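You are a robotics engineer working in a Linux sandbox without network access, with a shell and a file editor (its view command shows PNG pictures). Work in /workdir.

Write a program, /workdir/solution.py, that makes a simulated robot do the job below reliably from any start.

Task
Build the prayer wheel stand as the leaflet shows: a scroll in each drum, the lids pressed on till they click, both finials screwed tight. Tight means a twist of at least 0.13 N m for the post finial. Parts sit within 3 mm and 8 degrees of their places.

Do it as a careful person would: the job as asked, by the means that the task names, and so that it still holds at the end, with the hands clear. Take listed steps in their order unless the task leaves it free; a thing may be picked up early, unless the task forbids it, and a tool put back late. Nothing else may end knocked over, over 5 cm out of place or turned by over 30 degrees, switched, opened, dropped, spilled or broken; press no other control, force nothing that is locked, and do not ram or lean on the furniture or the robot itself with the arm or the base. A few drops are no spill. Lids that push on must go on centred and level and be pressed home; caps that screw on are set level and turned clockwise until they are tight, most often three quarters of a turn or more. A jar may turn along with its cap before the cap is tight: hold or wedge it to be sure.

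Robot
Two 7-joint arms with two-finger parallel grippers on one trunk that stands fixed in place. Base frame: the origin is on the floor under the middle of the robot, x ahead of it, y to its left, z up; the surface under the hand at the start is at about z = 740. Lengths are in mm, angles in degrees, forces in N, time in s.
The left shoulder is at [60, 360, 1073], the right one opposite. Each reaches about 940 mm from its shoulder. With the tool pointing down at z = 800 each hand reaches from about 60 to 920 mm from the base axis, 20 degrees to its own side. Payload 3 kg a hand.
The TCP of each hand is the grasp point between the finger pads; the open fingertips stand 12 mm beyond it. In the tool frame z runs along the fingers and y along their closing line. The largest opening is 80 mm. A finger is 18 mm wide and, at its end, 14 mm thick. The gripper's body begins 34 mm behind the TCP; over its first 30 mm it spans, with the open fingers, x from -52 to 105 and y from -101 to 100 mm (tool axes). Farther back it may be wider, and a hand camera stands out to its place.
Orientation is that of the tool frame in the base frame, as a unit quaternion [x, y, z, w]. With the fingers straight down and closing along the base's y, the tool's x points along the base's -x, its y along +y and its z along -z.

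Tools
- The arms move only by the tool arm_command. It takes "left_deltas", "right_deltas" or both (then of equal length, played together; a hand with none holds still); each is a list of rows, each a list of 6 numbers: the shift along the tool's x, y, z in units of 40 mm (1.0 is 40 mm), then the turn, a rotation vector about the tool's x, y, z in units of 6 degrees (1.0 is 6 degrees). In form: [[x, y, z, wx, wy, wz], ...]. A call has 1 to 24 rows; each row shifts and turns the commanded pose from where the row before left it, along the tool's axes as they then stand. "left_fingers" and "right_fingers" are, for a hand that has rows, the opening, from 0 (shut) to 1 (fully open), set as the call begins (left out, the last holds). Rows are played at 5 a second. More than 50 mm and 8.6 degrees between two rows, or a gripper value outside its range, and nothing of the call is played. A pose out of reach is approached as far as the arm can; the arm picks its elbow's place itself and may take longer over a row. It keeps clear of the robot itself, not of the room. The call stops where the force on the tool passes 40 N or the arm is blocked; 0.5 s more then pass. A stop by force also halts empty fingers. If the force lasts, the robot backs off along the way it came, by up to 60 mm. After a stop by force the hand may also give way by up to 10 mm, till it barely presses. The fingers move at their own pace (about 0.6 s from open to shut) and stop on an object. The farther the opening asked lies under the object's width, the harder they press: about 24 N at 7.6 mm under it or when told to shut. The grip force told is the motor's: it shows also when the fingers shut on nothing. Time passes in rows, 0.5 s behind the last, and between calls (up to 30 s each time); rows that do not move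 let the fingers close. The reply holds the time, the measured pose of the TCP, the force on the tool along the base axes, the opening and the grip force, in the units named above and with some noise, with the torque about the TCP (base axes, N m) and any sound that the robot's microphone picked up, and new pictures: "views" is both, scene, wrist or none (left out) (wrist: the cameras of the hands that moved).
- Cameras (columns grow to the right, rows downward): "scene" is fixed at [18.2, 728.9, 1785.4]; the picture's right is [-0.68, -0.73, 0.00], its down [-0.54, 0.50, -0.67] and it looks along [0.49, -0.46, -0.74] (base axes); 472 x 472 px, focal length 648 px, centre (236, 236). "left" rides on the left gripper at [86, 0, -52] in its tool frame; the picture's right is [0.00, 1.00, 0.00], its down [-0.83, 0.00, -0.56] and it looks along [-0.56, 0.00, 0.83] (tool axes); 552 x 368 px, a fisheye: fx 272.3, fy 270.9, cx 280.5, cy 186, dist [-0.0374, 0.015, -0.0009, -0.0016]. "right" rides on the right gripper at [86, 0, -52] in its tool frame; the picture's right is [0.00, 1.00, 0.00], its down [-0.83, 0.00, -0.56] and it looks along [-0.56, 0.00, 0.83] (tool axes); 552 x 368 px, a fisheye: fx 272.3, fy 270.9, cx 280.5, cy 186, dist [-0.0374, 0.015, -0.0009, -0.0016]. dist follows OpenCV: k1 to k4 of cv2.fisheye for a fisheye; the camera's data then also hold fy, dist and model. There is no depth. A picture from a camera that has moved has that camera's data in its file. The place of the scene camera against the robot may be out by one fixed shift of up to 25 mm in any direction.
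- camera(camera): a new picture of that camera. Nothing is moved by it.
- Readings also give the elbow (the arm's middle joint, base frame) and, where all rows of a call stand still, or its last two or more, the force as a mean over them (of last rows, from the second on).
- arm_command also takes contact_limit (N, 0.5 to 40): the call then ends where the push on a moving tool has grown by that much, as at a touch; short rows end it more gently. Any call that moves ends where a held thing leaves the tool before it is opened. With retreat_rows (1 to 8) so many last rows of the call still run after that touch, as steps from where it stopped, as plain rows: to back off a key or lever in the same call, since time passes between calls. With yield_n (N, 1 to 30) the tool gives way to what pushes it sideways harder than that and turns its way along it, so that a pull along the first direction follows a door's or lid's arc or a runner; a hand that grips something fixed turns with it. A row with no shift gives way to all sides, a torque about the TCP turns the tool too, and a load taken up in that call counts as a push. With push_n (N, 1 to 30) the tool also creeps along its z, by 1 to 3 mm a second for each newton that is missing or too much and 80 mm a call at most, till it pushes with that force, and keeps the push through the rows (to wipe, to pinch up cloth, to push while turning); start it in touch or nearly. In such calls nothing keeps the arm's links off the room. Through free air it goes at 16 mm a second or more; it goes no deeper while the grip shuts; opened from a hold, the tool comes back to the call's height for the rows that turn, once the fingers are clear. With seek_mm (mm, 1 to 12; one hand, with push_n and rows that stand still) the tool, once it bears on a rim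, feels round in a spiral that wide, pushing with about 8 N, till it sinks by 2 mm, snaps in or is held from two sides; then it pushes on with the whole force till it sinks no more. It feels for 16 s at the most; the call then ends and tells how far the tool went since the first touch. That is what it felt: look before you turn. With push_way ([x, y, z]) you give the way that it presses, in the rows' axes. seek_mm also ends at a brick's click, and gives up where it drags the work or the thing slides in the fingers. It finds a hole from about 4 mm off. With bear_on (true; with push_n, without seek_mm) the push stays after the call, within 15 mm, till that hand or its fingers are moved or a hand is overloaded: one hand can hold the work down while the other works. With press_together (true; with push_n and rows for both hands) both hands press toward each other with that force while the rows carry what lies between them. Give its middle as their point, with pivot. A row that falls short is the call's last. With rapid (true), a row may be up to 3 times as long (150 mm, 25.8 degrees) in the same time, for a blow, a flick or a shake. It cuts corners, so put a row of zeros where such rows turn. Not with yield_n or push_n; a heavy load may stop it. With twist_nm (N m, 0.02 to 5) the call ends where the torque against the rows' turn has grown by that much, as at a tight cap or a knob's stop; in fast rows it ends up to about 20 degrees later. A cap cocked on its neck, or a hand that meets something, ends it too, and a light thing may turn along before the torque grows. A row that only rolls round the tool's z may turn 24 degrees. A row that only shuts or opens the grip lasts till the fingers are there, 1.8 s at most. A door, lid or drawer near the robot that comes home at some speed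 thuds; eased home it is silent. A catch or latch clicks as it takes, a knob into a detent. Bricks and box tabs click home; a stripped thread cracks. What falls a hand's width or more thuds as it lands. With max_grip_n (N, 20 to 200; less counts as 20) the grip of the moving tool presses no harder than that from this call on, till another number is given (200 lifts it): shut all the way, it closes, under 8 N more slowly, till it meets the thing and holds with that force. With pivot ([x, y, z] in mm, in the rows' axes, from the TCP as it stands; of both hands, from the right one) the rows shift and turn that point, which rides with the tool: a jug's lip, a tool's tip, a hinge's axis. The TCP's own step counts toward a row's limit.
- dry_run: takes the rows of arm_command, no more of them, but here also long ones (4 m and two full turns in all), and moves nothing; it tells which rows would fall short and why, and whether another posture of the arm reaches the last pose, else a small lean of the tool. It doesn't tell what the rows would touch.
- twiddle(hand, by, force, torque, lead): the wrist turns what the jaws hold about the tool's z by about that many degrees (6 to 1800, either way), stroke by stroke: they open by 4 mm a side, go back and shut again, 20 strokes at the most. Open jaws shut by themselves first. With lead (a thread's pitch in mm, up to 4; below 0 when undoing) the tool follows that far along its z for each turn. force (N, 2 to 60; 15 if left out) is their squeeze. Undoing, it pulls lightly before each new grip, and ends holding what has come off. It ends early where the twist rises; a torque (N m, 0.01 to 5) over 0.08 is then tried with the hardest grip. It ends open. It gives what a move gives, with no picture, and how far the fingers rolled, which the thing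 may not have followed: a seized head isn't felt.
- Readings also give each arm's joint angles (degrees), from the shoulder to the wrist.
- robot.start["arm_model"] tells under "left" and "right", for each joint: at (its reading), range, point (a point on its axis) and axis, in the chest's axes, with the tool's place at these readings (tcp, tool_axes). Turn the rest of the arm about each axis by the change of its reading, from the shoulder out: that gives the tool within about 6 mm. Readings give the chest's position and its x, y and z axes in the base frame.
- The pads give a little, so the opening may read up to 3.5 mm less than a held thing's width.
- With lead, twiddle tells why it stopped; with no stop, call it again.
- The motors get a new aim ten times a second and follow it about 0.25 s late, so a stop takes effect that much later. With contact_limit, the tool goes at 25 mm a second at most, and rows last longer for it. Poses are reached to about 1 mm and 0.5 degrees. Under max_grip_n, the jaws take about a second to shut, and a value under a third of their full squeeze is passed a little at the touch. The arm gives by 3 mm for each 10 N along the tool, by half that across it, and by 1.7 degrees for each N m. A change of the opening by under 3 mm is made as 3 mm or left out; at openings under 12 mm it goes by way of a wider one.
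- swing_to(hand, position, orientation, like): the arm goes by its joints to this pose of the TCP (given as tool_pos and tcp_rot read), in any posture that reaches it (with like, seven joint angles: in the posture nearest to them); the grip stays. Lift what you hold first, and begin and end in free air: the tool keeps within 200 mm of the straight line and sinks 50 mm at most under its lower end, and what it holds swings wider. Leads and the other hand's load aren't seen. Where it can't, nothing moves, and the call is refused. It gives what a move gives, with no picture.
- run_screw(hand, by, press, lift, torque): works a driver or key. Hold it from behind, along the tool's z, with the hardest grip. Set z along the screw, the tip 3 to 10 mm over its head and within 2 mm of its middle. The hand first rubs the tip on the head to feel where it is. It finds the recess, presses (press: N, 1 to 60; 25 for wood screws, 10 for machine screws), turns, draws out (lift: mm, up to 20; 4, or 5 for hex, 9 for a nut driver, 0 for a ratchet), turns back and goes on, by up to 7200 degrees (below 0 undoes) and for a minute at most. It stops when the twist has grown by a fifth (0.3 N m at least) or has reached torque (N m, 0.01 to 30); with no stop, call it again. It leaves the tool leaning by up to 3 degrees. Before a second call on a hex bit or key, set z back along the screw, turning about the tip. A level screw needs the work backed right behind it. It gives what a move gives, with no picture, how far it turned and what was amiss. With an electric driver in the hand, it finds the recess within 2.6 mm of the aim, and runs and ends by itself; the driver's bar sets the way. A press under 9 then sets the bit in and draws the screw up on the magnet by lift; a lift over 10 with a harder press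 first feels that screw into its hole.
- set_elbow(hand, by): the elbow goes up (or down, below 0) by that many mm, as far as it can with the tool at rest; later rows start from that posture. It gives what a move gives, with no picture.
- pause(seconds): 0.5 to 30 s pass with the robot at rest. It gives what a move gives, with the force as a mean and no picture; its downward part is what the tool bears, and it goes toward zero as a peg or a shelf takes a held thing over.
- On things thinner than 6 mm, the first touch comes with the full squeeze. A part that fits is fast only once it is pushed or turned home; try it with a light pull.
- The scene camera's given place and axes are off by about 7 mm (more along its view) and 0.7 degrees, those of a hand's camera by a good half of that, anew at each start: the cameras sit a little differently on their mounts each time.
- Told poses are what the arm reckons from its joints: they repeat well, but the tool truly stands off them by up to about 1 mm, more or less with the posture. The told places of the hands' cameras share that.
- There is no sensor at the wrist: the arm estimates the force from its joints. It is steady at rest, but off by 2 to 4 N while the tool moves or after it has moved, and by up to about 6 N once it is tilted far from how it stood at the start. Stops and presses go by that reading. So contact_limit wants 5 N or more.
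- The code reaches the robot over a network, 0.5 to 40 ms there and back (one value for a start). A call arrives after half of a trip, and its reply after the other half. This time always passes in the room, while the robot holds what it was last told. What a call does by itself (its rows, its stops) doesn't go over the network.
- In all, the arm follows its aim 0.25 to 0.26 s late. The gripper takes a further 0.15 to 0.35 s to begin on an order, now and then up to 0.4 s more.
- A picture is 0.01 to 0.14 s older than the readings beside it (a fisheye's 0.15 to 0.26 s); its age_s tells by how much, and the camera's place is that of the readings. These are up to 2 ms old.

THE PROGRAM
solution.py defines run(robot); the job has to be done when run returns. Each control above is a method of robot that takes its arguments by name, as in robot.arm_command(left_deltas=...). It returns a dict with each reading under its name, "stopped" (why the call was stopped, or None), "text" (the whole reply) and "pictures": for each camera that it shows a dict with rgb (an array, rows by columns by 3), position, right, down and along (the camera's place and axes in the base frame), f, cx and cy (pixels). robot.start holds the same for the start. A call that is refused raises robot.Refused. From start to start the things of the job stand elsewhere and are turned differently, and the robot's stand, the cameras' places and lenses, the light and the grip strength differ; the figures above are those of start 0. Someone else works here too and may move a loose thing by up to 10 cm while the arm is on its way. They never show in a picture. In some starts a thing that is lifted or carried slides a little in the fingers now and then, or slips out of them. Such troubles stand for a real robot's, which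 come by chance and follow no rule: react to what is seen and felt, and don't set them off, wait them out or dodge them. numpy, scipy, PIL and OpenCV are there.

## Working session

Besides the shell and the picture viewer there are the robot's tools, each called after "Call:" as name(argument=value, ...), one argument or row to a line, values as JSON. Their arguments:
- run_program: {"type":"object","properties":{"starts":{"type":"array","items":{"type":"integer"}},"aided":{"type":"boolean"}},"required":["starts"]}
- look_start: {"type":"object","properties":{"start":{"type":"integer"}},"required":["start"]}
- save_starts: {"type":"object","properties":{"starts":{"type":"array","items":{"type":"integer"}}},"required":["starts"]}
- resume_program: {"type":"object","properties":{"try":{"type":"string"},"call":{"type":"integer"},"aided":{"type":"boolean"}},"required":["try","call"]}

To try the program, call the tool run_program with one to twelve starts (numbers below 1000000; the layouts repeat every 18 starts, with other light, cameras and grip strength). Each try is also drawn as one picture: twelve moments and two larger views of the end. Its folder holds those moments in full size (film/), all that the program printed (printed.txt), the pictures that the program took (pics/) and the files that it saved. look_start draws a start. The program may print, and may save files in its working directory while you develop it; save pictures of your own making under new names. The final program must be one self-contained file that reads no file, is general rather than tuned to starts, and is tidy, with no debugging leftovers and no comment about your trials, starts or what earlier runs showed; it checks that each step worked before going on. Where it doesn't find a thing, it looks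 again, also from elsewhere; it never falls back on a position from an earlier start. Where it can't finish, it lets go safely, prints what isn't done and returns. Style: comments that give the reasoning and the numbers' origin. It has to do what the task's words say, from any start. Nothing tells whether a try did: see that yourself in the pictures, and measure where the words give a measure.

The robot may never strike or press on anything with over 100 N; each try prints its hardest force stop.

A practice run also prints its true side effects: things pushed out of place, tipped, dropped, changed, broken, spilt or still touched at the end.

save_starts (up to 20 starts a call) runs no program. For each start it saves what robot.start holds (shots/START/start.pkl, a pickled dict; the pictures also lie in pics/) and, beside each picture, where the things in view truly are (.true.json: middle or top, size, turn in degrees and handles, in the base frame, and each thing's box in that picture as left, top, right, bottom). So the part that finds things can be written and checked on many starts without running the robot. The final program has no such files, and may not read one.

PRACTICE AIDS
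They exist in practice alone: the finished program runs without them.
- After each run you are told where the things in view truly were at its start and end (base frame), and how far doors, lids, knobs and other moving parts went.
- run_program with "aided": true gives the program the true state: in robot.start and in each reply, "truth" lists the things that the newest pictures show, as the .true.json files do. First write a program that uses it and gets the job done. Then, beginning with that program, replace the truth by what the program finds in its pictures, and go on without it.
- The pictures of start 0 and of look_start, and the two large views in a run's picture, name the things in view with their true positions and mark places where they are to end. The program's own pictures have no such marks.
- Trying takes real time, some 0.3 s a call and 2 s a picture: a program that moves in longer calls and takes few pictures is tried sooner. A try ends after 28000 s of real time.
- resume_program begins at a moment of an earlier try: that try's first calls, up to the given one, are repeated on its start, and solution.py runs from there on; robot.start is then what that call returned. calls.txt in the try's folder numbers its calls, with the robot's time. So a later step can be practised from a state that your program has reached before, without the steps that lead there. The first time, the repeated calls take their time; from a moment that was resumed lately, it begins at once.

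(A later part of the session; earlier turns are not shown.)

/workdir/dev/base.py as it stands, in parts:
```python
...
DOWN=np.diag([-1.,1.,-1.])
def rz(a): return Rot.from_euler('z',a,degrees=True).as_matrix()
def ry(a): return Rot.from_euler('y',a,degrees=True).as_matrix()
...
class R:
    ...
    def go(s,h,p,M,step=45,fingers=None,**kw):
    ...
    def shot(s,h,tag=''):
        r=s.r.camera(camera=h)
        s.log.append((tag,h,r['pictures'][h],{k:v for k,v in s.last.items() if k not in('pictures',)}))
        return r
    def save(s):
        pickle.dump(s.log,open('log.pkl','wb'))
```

Call:
run_program(
  starts=[0],
  aided=true,
)

```text
start 0: the program ran to its end; ended at 10 s after 13 calls; force stops 0; side effects: none; picture: runs/003_start0/film.png
truly, at the start (base frame, mm): shell bearing ring middle [627.0, -77.0, 744.0], turned 99.0 degrees; blue prayer drum middle [709.0, 390.0, 765.0], turned 55.0 degrees; mantra scroll middle [545.0, 516.0, 760.0], turned 3.0 degrees; shell bearing ring middle [710.0, -243.0, 744.0], turned 15.0 degrees; red prayer drum middle [598.0, 441.0, 765.0], turned 6.0 degrees; mantra scroll middle [511.0, 401.0, 760.0], turned -148.0 degrees; shell bearing ring middle [624.0, -29.0, 744.0], turned -44.0 degrees; green prayer drum middle [697.0, 509.0, 765.0], turned 130.0 degrees; mantra scroll middle [818.0, 416.0, 760.0], turned 158.0 degrees; top beam middle [597.0, 211.0, 747.0], turned -98.0 degrees; drum lid middle [802.0, 124.0, 753.0], turned 165.0 degrees; drum lid middle [635.0, -243.0, 753.0], turned 95.0 degrees; drum lid middle [625.0, -162.0, 753.0], turned 113.0 degrees; post finial middle [520.0, 211.0, 753.0], turned -18.0 degrees; post finial middle [703.0, -91.0, 753.0], turned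 137.0 degrees; wheel stand base middle [700.0, 150.0, 805.0], turned -90.0 degrees
truly, at the end (base frame, mm): shell bearing ring middle [627.0, -77.0, 744.0], turned 99.0 degrees; blue prayer drum middle [709.0, 390.0, 765.0], turned 55.0 degrees; mantra scroll middle [545.0, 516.0, 760.0], turned 3.0 degrees; shell bearing ring middle [710.0, -243.0, 744.0], turned 15.0 degrees; red prayer drum middle [598.0, 441.0, 765.0], turned 6.0 degrees; mantra scroll middle [511.0, 401.0, 760.0], turned -148.0 degrees; shell bearing ring middle [624.0, -29.0, 744.0], turned -44.0 degrees; green prayer drum middle [697.0, 509.0, 765.0], turned 130.0 degrees; mantra scroll middle [818.0, 416.0, 760.0], turned 158.0 degrees; top beam middle [597.0, 211.0, 747.0], turned -98.0 degrees; drum lid middle [802.0, 124.0, 753.0], turned 165.0 degrees; drum lid middle [635.0, -243.0, 753.0], turned 95.0 degrees; drum lid middle [625.0, -162.0, 753.0], turned 113.0 degrees; post finial middle [520.0, 211.0, 753.0], turned -18.0 degrees; post finial middle [703.0, -91.0, 753.0], turned 137.0 degrees; wheel stand base middle [700.0, 150.0, 805.0], turned -90.0 degrees
 [740.0, 749.0]}, {'name': 'red prayer drum', 'centre': [598.0, 441.0, 765.0], 'size': [53.0, 53.0, 50.0], 'yaw': 6.0, 'tilt': 0, 'foot_top_z': [740.0, 790.0]}, {'name': 'mantra scroll', 'centre': [511.0, 401.0, 760.0], 'size': [40.0, 38.0, 40.0], 'yaw': -148.0, 'tilt': 0, 'foot_top_z': [740.0, 780.0]}, {'name': 'shell bearing ring', 'centre': [624.0, -29.0, 744.0], 'size': [22.0, 21.0, 9.0], 'yaw': -44.0, 'tilt': 0, 'foot_top_z': [740.0, 749.0]}, {'name': 'green prayer drum', 'centre': [697.0, 509.0, 765.0], 'size': [53.0, 53.0, 50.0], 'yaw': 130.0, 'tilt': 0, 'foot_top_z': [740.0, 790.0]}, {'name': 'mantra scroll', 'centre':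 [818.0, 416.0, 760.0], 'size': [40.0, 38.0, 40.0], 'yaw': 158.0, 'tilt': 0, 'foot_top_z': [740.0, 780.0]}, {'name': 'top beam', 'centre': [597.0, 211.0, 747.0], 'size': [294.0, 32.0, 14.0], 'yaw': -98.0, 'tilt': 0, 'foot_top_z': [740.0, 754.0]}, {'name': 'drum lid', 'centre': [802.0, 124.0, 753.0], 'si
left go [800.  50. 980.] err [0.1 0.6 0.2] ang [0.2  0.4  0.16] F [0.5, 0.3, 0.0] op 80.0 None t 2.1
left go [830.  50. 900.] err [ 0.9 -0.9  0.1] ang [-0.15 -0.41 -0.39] F [-0.2, 0.9, 0.4] op 80.0 None t 3.2
left go [800. 150. 980.] err [-0.5 -1.  -0.6] ang [-0.14 -0.07  0.09] F [0.5, -0.6, 0.8] op 80.0 None t 5.1
left go [830. 150. 900.] err [0.  0.5 0.2] ang [-0.14 -0.07  0.09] F [1.8, -1.2, 0.9] op 80.0 None t 6.8
left go [800. 250. 980.] err [-0.2  0.4  0.3] ang [0.22 0.04 0.05] F [1.1, -0.4, 2.1] op 80.0 None t 8.0
left go [830. 250. 900.] err [ 0.4 -0.1  1. ] ang [0.11 0.04 0.02] F [0.1, 0.1, 1.1] op 80.0 None t 8.9
taken
dict_keys(['stopped', 'text', 'taken', 'truth', 'pictures'])
time: 8.9
left_tool_pos: [830.4, 249.9, 901.0]
left_tcp_rot: [0.0, 0.976, 0.001, 0.216]
left_force: [0.1, 0.1, 1.1]
left_ft_torque: [0.13, 0.28, -0.18]
left_opening: 80.0
left_grip_force: 0.1
left_joint angles: [4.7, 42.4, 3.9, 90.0, -14.3, 23.4, 18.9]
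left_elbow: [332.1, 332.1, 1250.8]
right_tool_pos: [607.9, -285.0, 1073.1]
right_tcp_rot: [0.0, 1.0, 0.0, 0.0]
right_force: [-0.4, -0.4, 0.6]
right_ft_torque: [0.05, -0.01, -0.02]
right_opening: 80.0
right_grip_force: 0.0
right_joint angles: [5.2, 1.0, 2.6, 117.1, -0.1, 62.0, 7.9]
right_elbow: [146.9, -348.0, 1388.0]
left joints allow a turn about the tool's z of: [250.0, -140.0]
chest position: [-0.4, -0.1, 1073.0]
chest axes: [[1.0, 0.0, 0.0003], [0.0, 1.0, 0.0001], [-0.0003, -0.0001, 1.0]]
left go [ 700.  150. 1000.] err [-1.1  0.7 -1.4] ang [-0.11 -0.11  0.11] F [1.5, 1.4, -1.5] op 80.0 None t 10.5
```

```bash
cd /workdir; ls -R runs/003_start0 | head -60; cat runs/003_start0/calls.txt; python3 -c "
import pickle,cv2,numpy as np
L=pickle.load(open('runs/003_start0/log.pkl','rb'))
ims=[l[2]['rgb'] for l in L]
M=np.vstack([np.hstack(ims[i:i+2]) for i in (0,2,4)])
cv2.imwrite('dev/m.png',cv2.resize(M[...,::-1],None,fx=1.4,fy=1.4,interpolation=cv2.INTER_CUBIC))
"
```

```text
runs/003_start0:
calls.txt
film
film.png
log.pkl
pics
printed.txt
solution.py

runs/003_start0/film:
00_0s.png
01_0s.png
02_5s.png
03_5s.png
04_5s.png
05_5s.png
06_10s.png
07_10s.png
08_10s.png
09_10s.png
10_10s.png
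11_10s.png

runs/003_start0/pics:
000_left.json
000_left.png
000_right.json
000_right.png
000_scene.json
000_scene.png
002_left.json
002_left.png
004_left.json
004_left.png
007_left.json
007_left.png
009_left.json
009_left.png
011_left.json
011_left.png
013_left.json
013_left.png
1 2.1 s arm_command
2 2.1 s camera
3 3.2 s arm_command
4 3.2 s camera
5 5.1 s arm_command
6 5.1 s camera
7 6.8 s arm_command
8 6.8 s camera
9 8.0 s arm_command
10 8.0 s camera
11 8.9 s arm_command
12 9.0 s camera
13 10.5 s arm_command
```

View /workdir/dev/m.png

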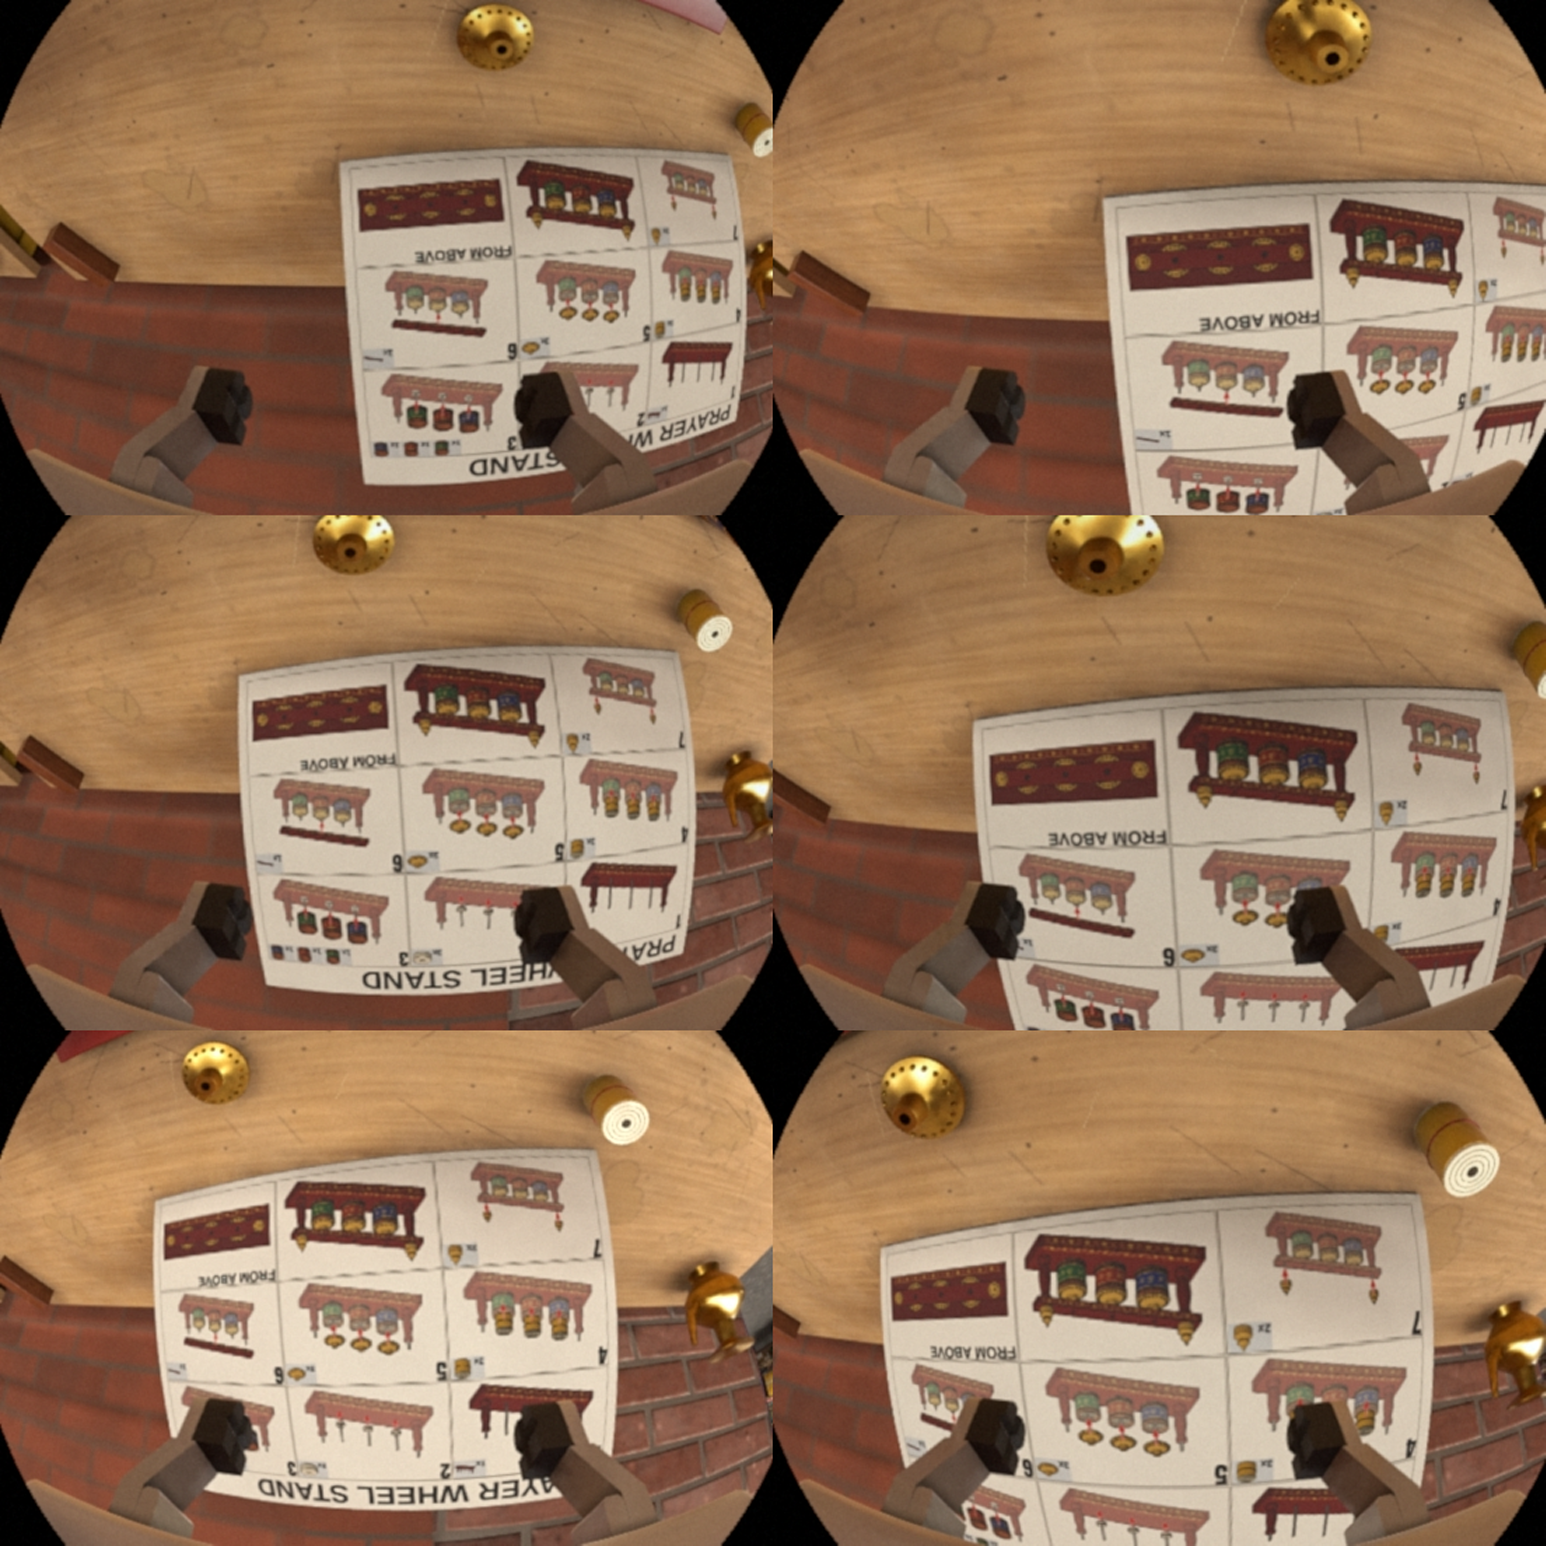

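View /workdir/runs/003_start0/film.png

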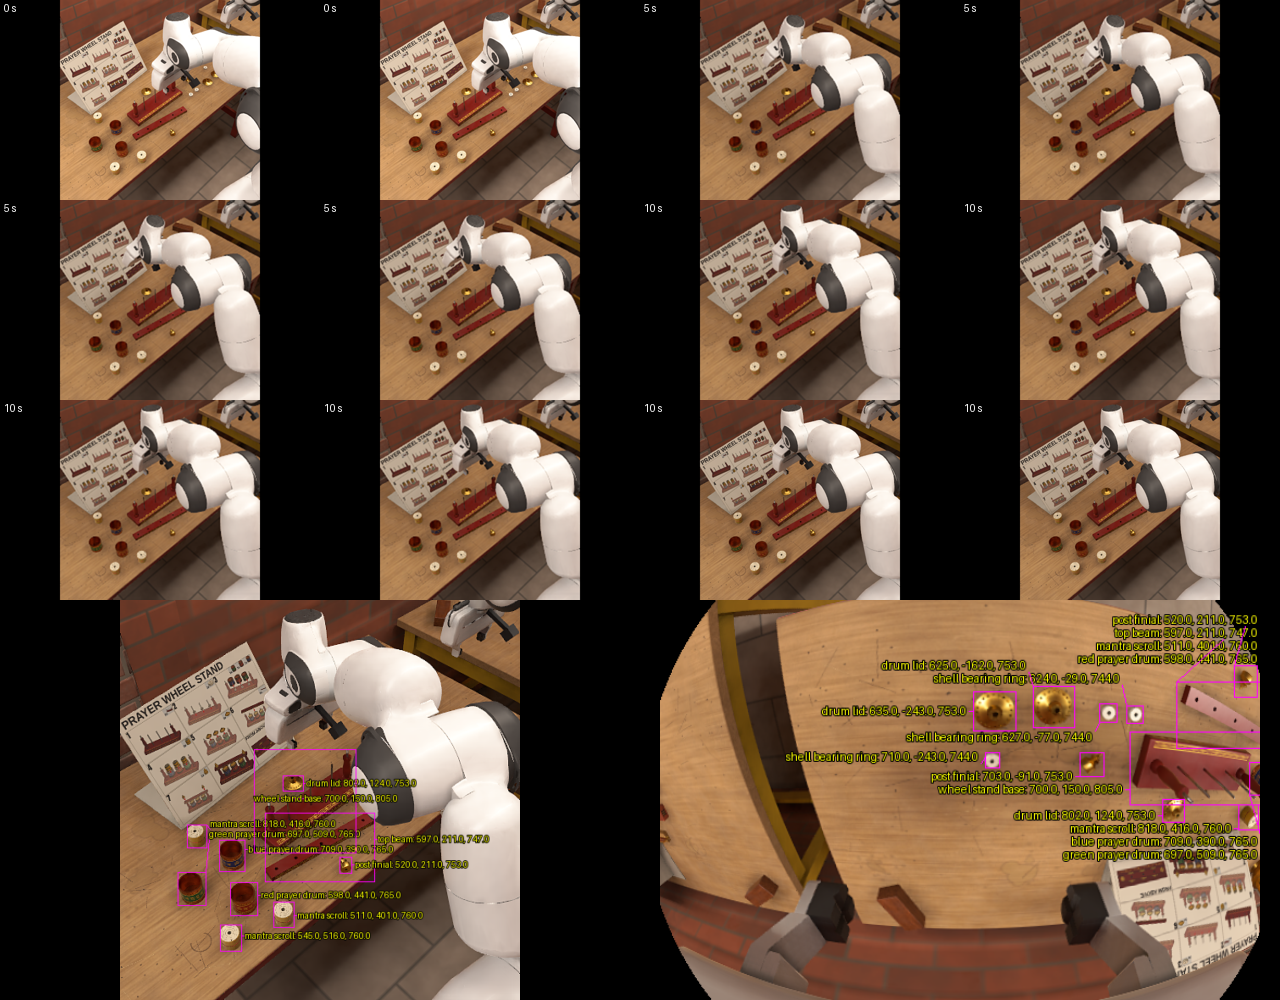

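```bash
cd /workdir; cat >> dev/base.py <<'E'
def rays(p,uv):
    uv=np.atleast_2d(np.array(uv,float))
    x=(uv[:,0]-p['cx'])/p['f']; y=(uv[:,1]-p['cy'])/p.get('fy',p['f'])
    if 'dist' in p:
        k=p['dist']; td=np.hypot(x,y); t=td.copy()
        for i in range(8):
            t2=t*t; t=td/(1+t2*(k[0]+t2*(k[1]+t2*(k[2]+t2*k[3]))))
        s=np.sin(t)/np.maximum(td,1e-9); d=np.stack([x*s,y*s,np.cos(t)],1)
    else:
        d=np.stack([x,y,np.ones_like(x)],1); d/=np.linalg.norm(d,axis=1)[:,None]
    return d@np.array([p['right'],p['down'],p['along']])
def proj(p,X):
    X=np.array(X,float); sh=X.shape[:-1]
    c=(X.reshape(-1,3)-p['position'])@np.array([p['right'],p['down'],p['along']]).T
    if 'dist' in p:
        k=p['dist']; r=np.hypot(c[:,0],c[:,1]); t=np.arctan2(r,c[:,2]); t2=t*t
        s=t*(1+t2*(k[0]+t2*(k[1]+t2*(k[2]+t2*k[3]))))/np.maximum(r,1e-9)
    else: s=1/c[:,2]
    return np.stack([p['cx']+p['f']*c[:,0]*s,p['cy']+p.get('fy',p['f'])*c[:,1]*s],1).reshape(sh+(2,))
def tri(obs):
    A=np.zeros((3,3));b=np.zeros(3)
    for p,uv in obs:
        d=rays(p,uv)[0];P=np.eye(3)-np.outer(d,d);A+=P;b+=P@p['position']
    return np.linalg.solve(A,b)
def plane(p,o,u,v,nu,nv):
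    g=np.array(o)+np.arange(nu)[None,:,None]*np.array(u)+np.arange(nv)[:,None,None]*np.array(v)
    m=proj(p,g).astype(np.float32)
    return cv2.remap(p['rgb'],m[...,0],m[...,1],cv2.INTER_CUBIC)
E
cat > dev/t1.py <<'E'
import sys; sys.path.insert(0,'dev')
from base import *
L=pickle.load(open('runs/003_start0/log.pkl','rb'))
P=[l[2] for l in L]
f=lambda x,y,c,r:((x-c*773)/1.4,(y-r*515)/1.4)
print(tri([(P[0],f(340,161,0,0)),(P[2],f(238,676,0,1)),(P[4],f(155,1201,0,2))]))
print(tri([(P[0],f(728,156,0,0)),(P[2],f(680,653,0,1)),(P[4],f(598,1150,0,2))]))
print(tri([(P[0],f(365,484,0,0)),(P[2],f(267,984,0,1))]))
E
python3 dev/t1.py
```

```text
[934.7455509    2.82342051 741.30064897]
[882.32711439 437.17573851 736.95263674]
[1076.87655713   24.4300517  1008.62706231]
```

```bash
cd /workdir; cat dev/base.py > solution.py; cat >> solution.py <<'E'
def run(robot):
    r=R(robot)
    A=np.array([934.7,2.8,741]);B=np.array([882.3,437,739]);U=np.array([142.,21.6,267.3])
    n=np.cross(B-A,U);n/=np.linalg.norm(n)
    if n[0]>0:n=-n
    M=ry(-28)@DOWN
    M=rz(7)@M
    cam=np.array([86,0,-52.])
    for v in (0.2,0.45,0.72):
        for u in (0.17,0.5,0.83):
            c=A+(B-A)*u+U*v+n*115
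            r.go('left',c-M@cam,M)
            r.shot('left','leaf')
    r.go('left',[750,300,1000],DOWN)
    for name,(x,y),z in (('drum',(598,441),830),('drumb',(709,390),830),('drumg',(697,509),830),('scroll',(511,401),820),('finial',(520,211),800),('beam',(597,211),800),('beam',(612,320),800),('base',(700,150),920),('base',(700,270),920),('base',(700,30),920)):
        r.go('left',[x,y,930],DOWN)
        r.go('left',[x,y,z],DOWN)
        r.shot('left',name)
        r.go('left',[x,y,930],DOWN)
    r.go('left',[600,400,1000],DOWN)
    for name,(x,y),z in (('lid',(625,-162),800),('ring',(627,-77),775),('finial',(703,-91),800)):
        r.go('right',[x,y,900],DOWN)
        r.go('right',[x,y,z],DOWN)
        r.shot('right',name)
        r.go('right',[x+50,y,z],DOWN)
        r.shot('right',name)
        r.go('right',[x,y,900],DOWN)
    r.save()
E
```

```text
(no output)
```

Call:
run_program(
  starts=[0],
  aided=true,
)

```text
start 0: the program ran to its end; ended at 65 s after 78 calls; force stops 0; side effects: none; picture: runs/004_start0/film.png
truly, at the start (base frame, mm): shell bearing ring middle [627.0, -77.0, 744.0], turned 99.0 degrees; blue prayer drum middle [709.0, 390.0, 765.0], turned 55.0 degrees; mantra scroll middle [545.0, 516.0, 760.0], turned 3.0 degrees; shell bearing ring middle [710.0, -243.0, 744.0], turned 15.0 degrees; red prayer drum middle [598.0, 441.0, 765.0], turned 6.0 degrees; mantra scroll middle [511.0, 401.0, 760.0], turned -148.0 degrees; shell bearing ring middle [624.0, -29.0, 744.0], turned -44.0 degrees; green prayer drum middle [697.0, 509.0, 765.0], turned 130.0 degrees; mantra scroll middle [818.0, 416.0, 760.0], turned 158.0 degrees; top beam middle [597.0, 211.0, 747.0], turned -98.0 degrees; drum lid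 middle [802.0, 124.0, 753.0], turned 165.0 degrees; drum lid middle [635.0, -243.0, 753.0], turned 95.0 degrees; drum lid middle [625.0, -162.0, 753.0], turned 113.0 degrees; post finial middle [520.0, 211.0, 753.0], turned -18.0 degrees; post finial middle [703.0, -91.0, 753.0], turned 137.0 degrees; wheel stand base middle [700.0, 150.0, 805.0], turned -90.0 degrees
truly, at the end (base frame, mm): shell bearing ring middle [627.0, -77.0, 744.0], turned 99.0 degrees; blue prayer drum middle [709.0, 390.0, 765.0], turned 55.0 degrees; mantra scroll middle [545.0, 516.0, 760.0], turned 3.0 degrees; shell bearing ring middle [710.0, -243.0, 744.0], turned 15.0 degrees; red prayer drum middle [559.0, 359.0, 765.0], turned 9.0 degrees; mantra scroll middle [511.0, 401.0, 760.0], turned -148.0 degrees; shell bearing ring middle [624.0, -29.0, 744.0], turned -44.0 degrees; green prayer drum middle [697.0, 509.0, 765.0], turned 130.0 degrees; mantra scroll middle [818.0, 416.0, 760.0], turned 158.0 degrees; top beam middle [597.0, 211.0, 747.0], turned -98.0 degrees; drum lid middle [802.0, 124.0, 753.0], turned 165.0 degrees; drum lid middle [635.0, -243.0, 753.0], turned 95.0 degrees; drum lid middle [625.0, -162.0, 753.0], turned 113.0 degrees; post finial middle [520.0, 211.0, 753.0], turned -18.0 degrees; post finial middle [703.0, -91.0, 753.0], turned 137.0 degrees; wheel stand base middle [703.0, 150.0, 805.0], turned -89.0 degrees
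 go [612. 320. 930.] err [-0.2  0.1  0.4] ang [0.11 0.11 0.11] F [2.1, 2.0, -0.9] op 80.0 None t 41.2
left go [700. 150. 930.] err [ 0.4  1.1 -0.2] ang [0.   0.11 0.23] F [1.5, 2.2, -0.2] op 80.0 None t 42.7
left go [700. 150. 920.] err [ 0.8 -0.8  0. ] ang [-0.11  0.    0.11] F [1.3, 1.8, 1.0] op 80.0 None t 43.4
left go [700. 150. 930.] err [-0.6  0.5 -0.5] ang [-0.11  0.   -0.46] F [1.2, 1.9, -1.0] op 80.0 None t 44.1
left go [700. 270. 930.] err [-0.4 -0.3  1.2] ang [ 0.11 -0.46  0.  ] F [-0.4, -0.7, 1.2] op 80.0 None t 45.2
left go [700. 270. 920.] err [-0.5 -0.3  0.1] ang [0.23 0.34 0.  ] F [-0.7, 0.4, 0.9] op 80.0 None t 45.9
left go [700. 270. 930.] err [ 0.3  0.8 -1. ] ang [-0.23  0.    0.11] F [-0.2, 0.8, 0.8] op 80.0 None t 46.7
left go [700.  30. 930.] err [ 0.5  0.  -0.3] ang [0.11 0.11 0.11] F [1.5, 1.2, 0.3] op 80.0 None t 48.4
left go [700.  30. 920.] err [-0.1 -0.1  0.9] ang [-0.11  0.    0.  ] F [0.4, 1.7, 0.9] op 80.0 None t 49.1
left go [700.  30. 930.] err [-0.2  0.2 -0.3] ang [-0.11  0.    0.  ] F [1.3, 2.3, -0.7] op 80.0 None t 49.8
left go [ 600.  400. 1000.] err [-0.3  0.3  1. ] ang [ 0.23 -0.23 -0.11] F [1.1, -1.1, -0.9] op 80.0 None t 52.1
right go [ 625. -162.  900.] err [-0.3  0.9 -0.5] ang [-0.11  0.11  0.  ] F [-1.4, -0.7, 2.4] op 80.0 None t 53.6
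right go [ 625. -162.  800.] err [ 1.  -0.6  0.2] ang [0.   0.   0.11] F [-0.9, -0.2, 1.3] op 80.0 None t 54.7
right go [ 675. -162.  800.] err [-0.9 -0.7 -0.1] ang [0.   0.23 0.  ] F [-0.1, 0.5, 1.7] op 80.0 None t 55.7
right go [ 625. -162.  900.] err [-0.4  0.3 -0.8] ang [ 0.11 -0.34 -0.11] F [-0.6, 0.3, 0.5] op 80.0 None t 56.8
right go [627. -77. 900.] err [-0.1  0.   0.2] ang [-0.11 -0.23 -0.11] F [-0.3, -0.6, 1.0] op 80.0 None t 57.7
right go [627. -77. 775.] err [0.1 1.  0.9] ang [ 0.    0.11 -0.11] F [-0.2, -0.8, 2.7] op 80.0 None t 58.8
right go [677. -77. 775.] err [ 0.1 -0.9 -1.2] ang [0.   0.11 0.11] F [-1.2, -0.4, 1.1] op 80.0 None t 59.7
right go [627. -77. 900.] err [-1.   0.3  0. ] ang [0.   0.11 0.11] F [1.3, -0.5, 1.3] op 80.0 None t 61.0
right go [703. -91. 900.] err [ 1.  -0.7  1.2] ang [0.   0.   0.11] F [0.9, 0.5, 1.2] op 80.0 None t 62.0
right go [703. -91. 800.] err [0.1 0.8 0.3] ang [ 0.   -0.23  0.11] F [-0.6, -1.3, 2.1] op 80.0 None t 63.2
right go [753. -91. 800.] err [-0.5 -0.2  0.1] ang [ 0.   -0.11  0.  ] F [-0.3, 1.3, 1.8] op 80.0 None t 64.1
right go [703. -91. 900.] err [-0.1  0.  -0.3] ang [ 0.11  0.11 -0.46] F [0.8, 1.1, 0.9] op 80.0 None t 65.4
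```

```bash
cd /workdir; head -48 runs/004_start0/printed.txt; cat > dev/t2.py <<'E'
import sys; sys.path.insert(0,'dev')
from base import *
L=pickle.load(open('runs/004_start0/log.pkl','rb'))
A=np.array([934.7,2.8,741]);B=np.array([882.3,437,739]);U=np.array([142.,21.6,267.3])
out=np.zeros((1050,1500,3),np.uint8)
k=0
for vi in range(3):
  for ui in range(3):
    p=L[k][2];k+=1
    im=plane(p,B+U,(A-B)/1500,-U/1050,1500,1050)
    r0,r1=[(735,1050),(420,735),(0,420)][vi]; c0,c1=[(1000,1500),(500,1000),(0,500)][ui]
    out[r0:r1,c0:c1]=im[r0:r1,c0:c1]
cv2.imwrite('dev/leaf.png',out[...,::-1])
ims=[l[2]['rgb'] for l in L[9:]]
for j in range(2):
    I=ims[j*8:j*8+8]
    M=np.vstack([np.hstack(I[i:i+2]) for i in (0,2,4,6)])
    cv2.imwrite(f'dev/m{j}.png',cv2.resize(M[...,::-1],None,fx=1.3,fy=1.3,interpolation=cv2.INTER_CUBIC))
E
python3 dev/t2.py
```

```text
left go [953.2  81.3 843. ] err [-56.1  17.1  28.5] ang [-0.24  3.48 -0.74] F [-0.7, 0.0, -0.3] op 80.0 None t 3.2
left go [935.9 224.6 842.3] err [-0.5 -0.1 -0.1] ang [-0.07 -0.08 -0.04] F [0.1, -0.4, 0.3] op 80.0 None t 4.7
left go [918.6 367.8 841.7] err [ 1.7 -1.9  0.2] ang [-0.07 -0.08 -0.04] F [2.2, -0.5, 1.9] op 80.0 None t 6.8
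left go [988.7  86.7 909.8] err [-45.1 175.8 -42.6] ang [-0.08  0.06 -0.05] F [0.9, 0.8, 0.5] op 80.0 None t 8.4
left go [971.4 230.  909.2] err [-27.8  32.7 -41.5] ang [-0.08  0.06 -0.05] F [1.1, -1.2, -1.7] op 80.0 None t 9.9
left go [954.1 373.2 908.5] err [-1.3  1.3 -0.3] ang [-0.08  0.06 -0.05] F [-0.3, 0.4, 1.1] op 80.0 None t 11.4
left go [1027.    92.5  982. ] err [-73.8 281.1 -73. ] ang [-0.08  0.06 -0.05] F [-1.3, -0.1, 1.2] op 80.0 None t 12.1
left go [1009.7  235.8  981.3] err [-56.5 133.8 -70.4] ang [-0.08  0.06 -0.05] F [0.8, -1.4, 0.8] op 80.0 None t 12.8
left go [992.4 379.1 980.7] err [-39.2  -9.9 -67.3] ang [-0.08  0.06 -0.05] F [1.1, 0.7, -1.1] op 80.0 None t 13.5
left go [ 750.  300. 1000.] err [-0.5  0.  -2. ] ang [ 0.23 -0.46  0.23] F [-0.1, -0.3, 0.9] op 80.0 None t 15.7
left go [598. 441. 930.] err [-0.1 -0.1  2.2] ang [-0.23 -0.11  0.  ] F [1.4, -1.5, -1.4] op 80.0 None t 17.2
left go [598. 441. 830.] err [-0.4  0.2  0. ] ang [0.34 0.34 0.  ] F [1.5, 2.0, -1.2] op 80.0 None t 18.4
left go [598. 441. 930.] err [ 0.3  0.3 -1. ] ang [-0.23  0.   -0.46] F [1.8, 0.9, -1.1] op 80.0 None t 19.5
left go [709. 390. 930.] err [0.7 0.6 0. ] ang [0.34 0.23 0.34] F [-0.5, 1.5, 0.8] op 80.0 None t 20.6
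left go [709. 390. 830.] err [-0.5 -0.4  0.3] ang [-0.11 -0.11 -0.23] F [-1.0, 1.4, 1.4] op 80.0 None t 21.7
left go [709. 390. 930.] err [-0.3  0.1 -0.5] ang [-0.11 -0.11 -0.11] F [0.7, 1.7, 0.4] op 80.0 None t 22.8
left go [697. 509. 930.] err [-0.4 -0.1  0. ] ang [-0.11  0.34  0.46] F [0.3, 1.5, -0.2] op 80.0 None t 24.2
left go [697. 509. 830.] err [ 0.7  0.3 -0.1] ang [ 0.34  0.   -0.23] F [1.7, 0.4, -1.2] op 80.0 None t 25.5
left go [697. 509. 930.] err [-0.1  0.7  0. ] ang [-0.34 -0.23  0.34] F [-0.2, 0.6, -1.8] op 80.0 None t 26.6
left go [511. 401. 930.] err [-1.3  0.3  0. ] ang [ 0.    0.   -0.23] F [-0.1, 1.7, 0.6] op 80.0 None t 28.2
left go [511. 401. 820.] err [0.2 0.1 0.7] ang [ 0.    0.23 -0.23] F [-0.6, 0.5, 0.9] op 80.0 None t 29.4
left go [511. 401. 930.] err [-0.5  0.7 -0.9] ang [ 0.   -0.11  0.34] F [0.3, 0.8, -0.1] op 80.0 None t 30.5
left go [520. 211. 930.] err [-0.6 -0.6 -0.5] ang [ 0.34 -0.11 -0.11] F [2.2, 2.4, -0.5] op 80.0 None t 32.0
left go [520. 211. 800.] err [ 0.8 -0.3 -0.2] ang [-0.23 -0.11 -0.11] F [-1.0, -0.6, 0.5] op 80.0 None t 33.2
left go [520. 211. 930.] err [-0.2 -0.7  0.7] ang [0.11 0.   0.  ] F [-0.2, 1.2, -0.4] op 80.0 None t 34.5
left go [597. 211. 930.] err [0.5 0.7 0.1] ang [0.11 0.11 0.  ] F [-1.4, 0.3, -1.9] op 80.0 None t 35.4
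left go [597. 211. 800.] err [-0.9 -0.3 -0.4] ang [-0.23  0.    0.23] F [0.0, -1.0, 0.1] op 80.0 None t 36.5
left go [597. 211. 930.] err [ 0.5  0.4 -0.6] ang [ 0.   -0.11 -0.34] F [-0.1, 0.8, -1.5] op 80.0 None t 37.7
left go [612. 320. 930.] err [-0.7  0.   0.9] ang [-0.11 -0.11  0.  ] F [0.3, 0.2, 0.4] op 80.0 None t 38.8
left go [612. 320. 800.] err [-0.1 -1.  -0.1] ang [0.11 0.23 0.  ] F [0.2, 1.7, 1.6] op 80.0 None t 39.9
left go [612. 320. 930.] err [-0.2  0.1  0.4] ang [0.11 0.11 0.11] F [2.1, 2.0, -0.9] op 80.0 None t 41.2
left go [700. 150. 930.] err [ 0.4  1.1 -0.2] ang [0.   0.11 0.23] F [1.5, 2.2, -0.2] op 80.0 None t 42.7
left go [700. 150. 920.] err [ 0.8 -0.8  0. ] ang [-0.11  0.    0.11] F [1.3, 1.8, 1.0] op 80.0 None t 43.4
left go [700. 150. 930.] err [-0.6  0.5 -0.5] ang [-0.11  0.   -0.46] F [1.2, 1.9, -1.0] op 80.0 None t 44.1
left go [700. 270. 930.] err [-0.4 -0.3  1.2] ang [ 0.11 -0.46  0.  ] F [-0.4, -0.7, 1.2] op 80.0 None t 45.2
left go [700. 270. 920.] err [-0.5 -0.3  0.1] ang [0.23 0.34 0.  ] F [-0.7, 0.4, 0.9] op 80.0 None t 45.9
left go [700. 270. 930.] err [ 0.3  0.8 -1. ] ang [-0.23  0.    0.11] F [-0.2, 0.8, 0.8] op 80.0 None t 46.7
left go [700.  30. 930.] err [ 0.5  0.  -0.3] ang [0.11 0.11 0.11] F [1.5, 1.2, 0.3] op 80.0 None t 48.4
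left go [700.  30. 920.] err [-0.1 -0.1  0.9] ang [-0.11  0.    0.  ] F [0.4, 1.7, 0.9] op 80.0 None t 49.1
left go [700.  30. 930.] err [-0.2  0.2 -0.3] ang [-0.11  0.    0.  ] F [1.3, 2.3, -0.7] op 80.0 None t 49.8
left go [ 600.  400. 1000.] err [-0.3  0.3  1. ] ang [ 0.23 -0.23 -0.11] F [1.1, -1.1, -0.9] op 80.0 None t 52.1
right go [ 625. -162.  900.] err [-0.3  0.9 -0.5] ang [-0.11  0.11  0.  ] F [-1.4, -0.7, 2.4] op 80.0 None t 53.6
right go [ 625. -162.  800.] err [ 1.  -0.6  0.2] ang [0.   0.   0.11] F [-0.9, -0.2, 1.3] op 80.0 None t 54.7
right go [ 675. -162.  800.] err [-0.9 -0.7 -0.1] ang [0.   0.23 0.  ] F [-0.1, 0.5, 1.7] op 80.0 None t 55.7
right go [ 625. -162.  900.] err [-0.4  0.3 -0.8] ang [ 0.11 -0.34 -0.11] F [-0.6, 0.3, 0.5] op 80.0 None t 56.8
right go [627. -77. 900.] err [-0.1  0.   0.2] ang [-0.11 -0.23 -0.11] F [-0.3, -0.6, 1.0] op 80.0 None t 57.7
right go [627. -77. 775.] err [0.1 1.  0.9] ang [ 0.    0.11 -0.11] F [-0.2, -0.8, 2.7] op 80.0 None t 58.8
right go [677. -77. 775.] err [ 0.1 -0.9 -1.2] ang [0.   0.11 0.11] F [-1.2, -0.4, 1.1] op 80.0 None t 59.7
```

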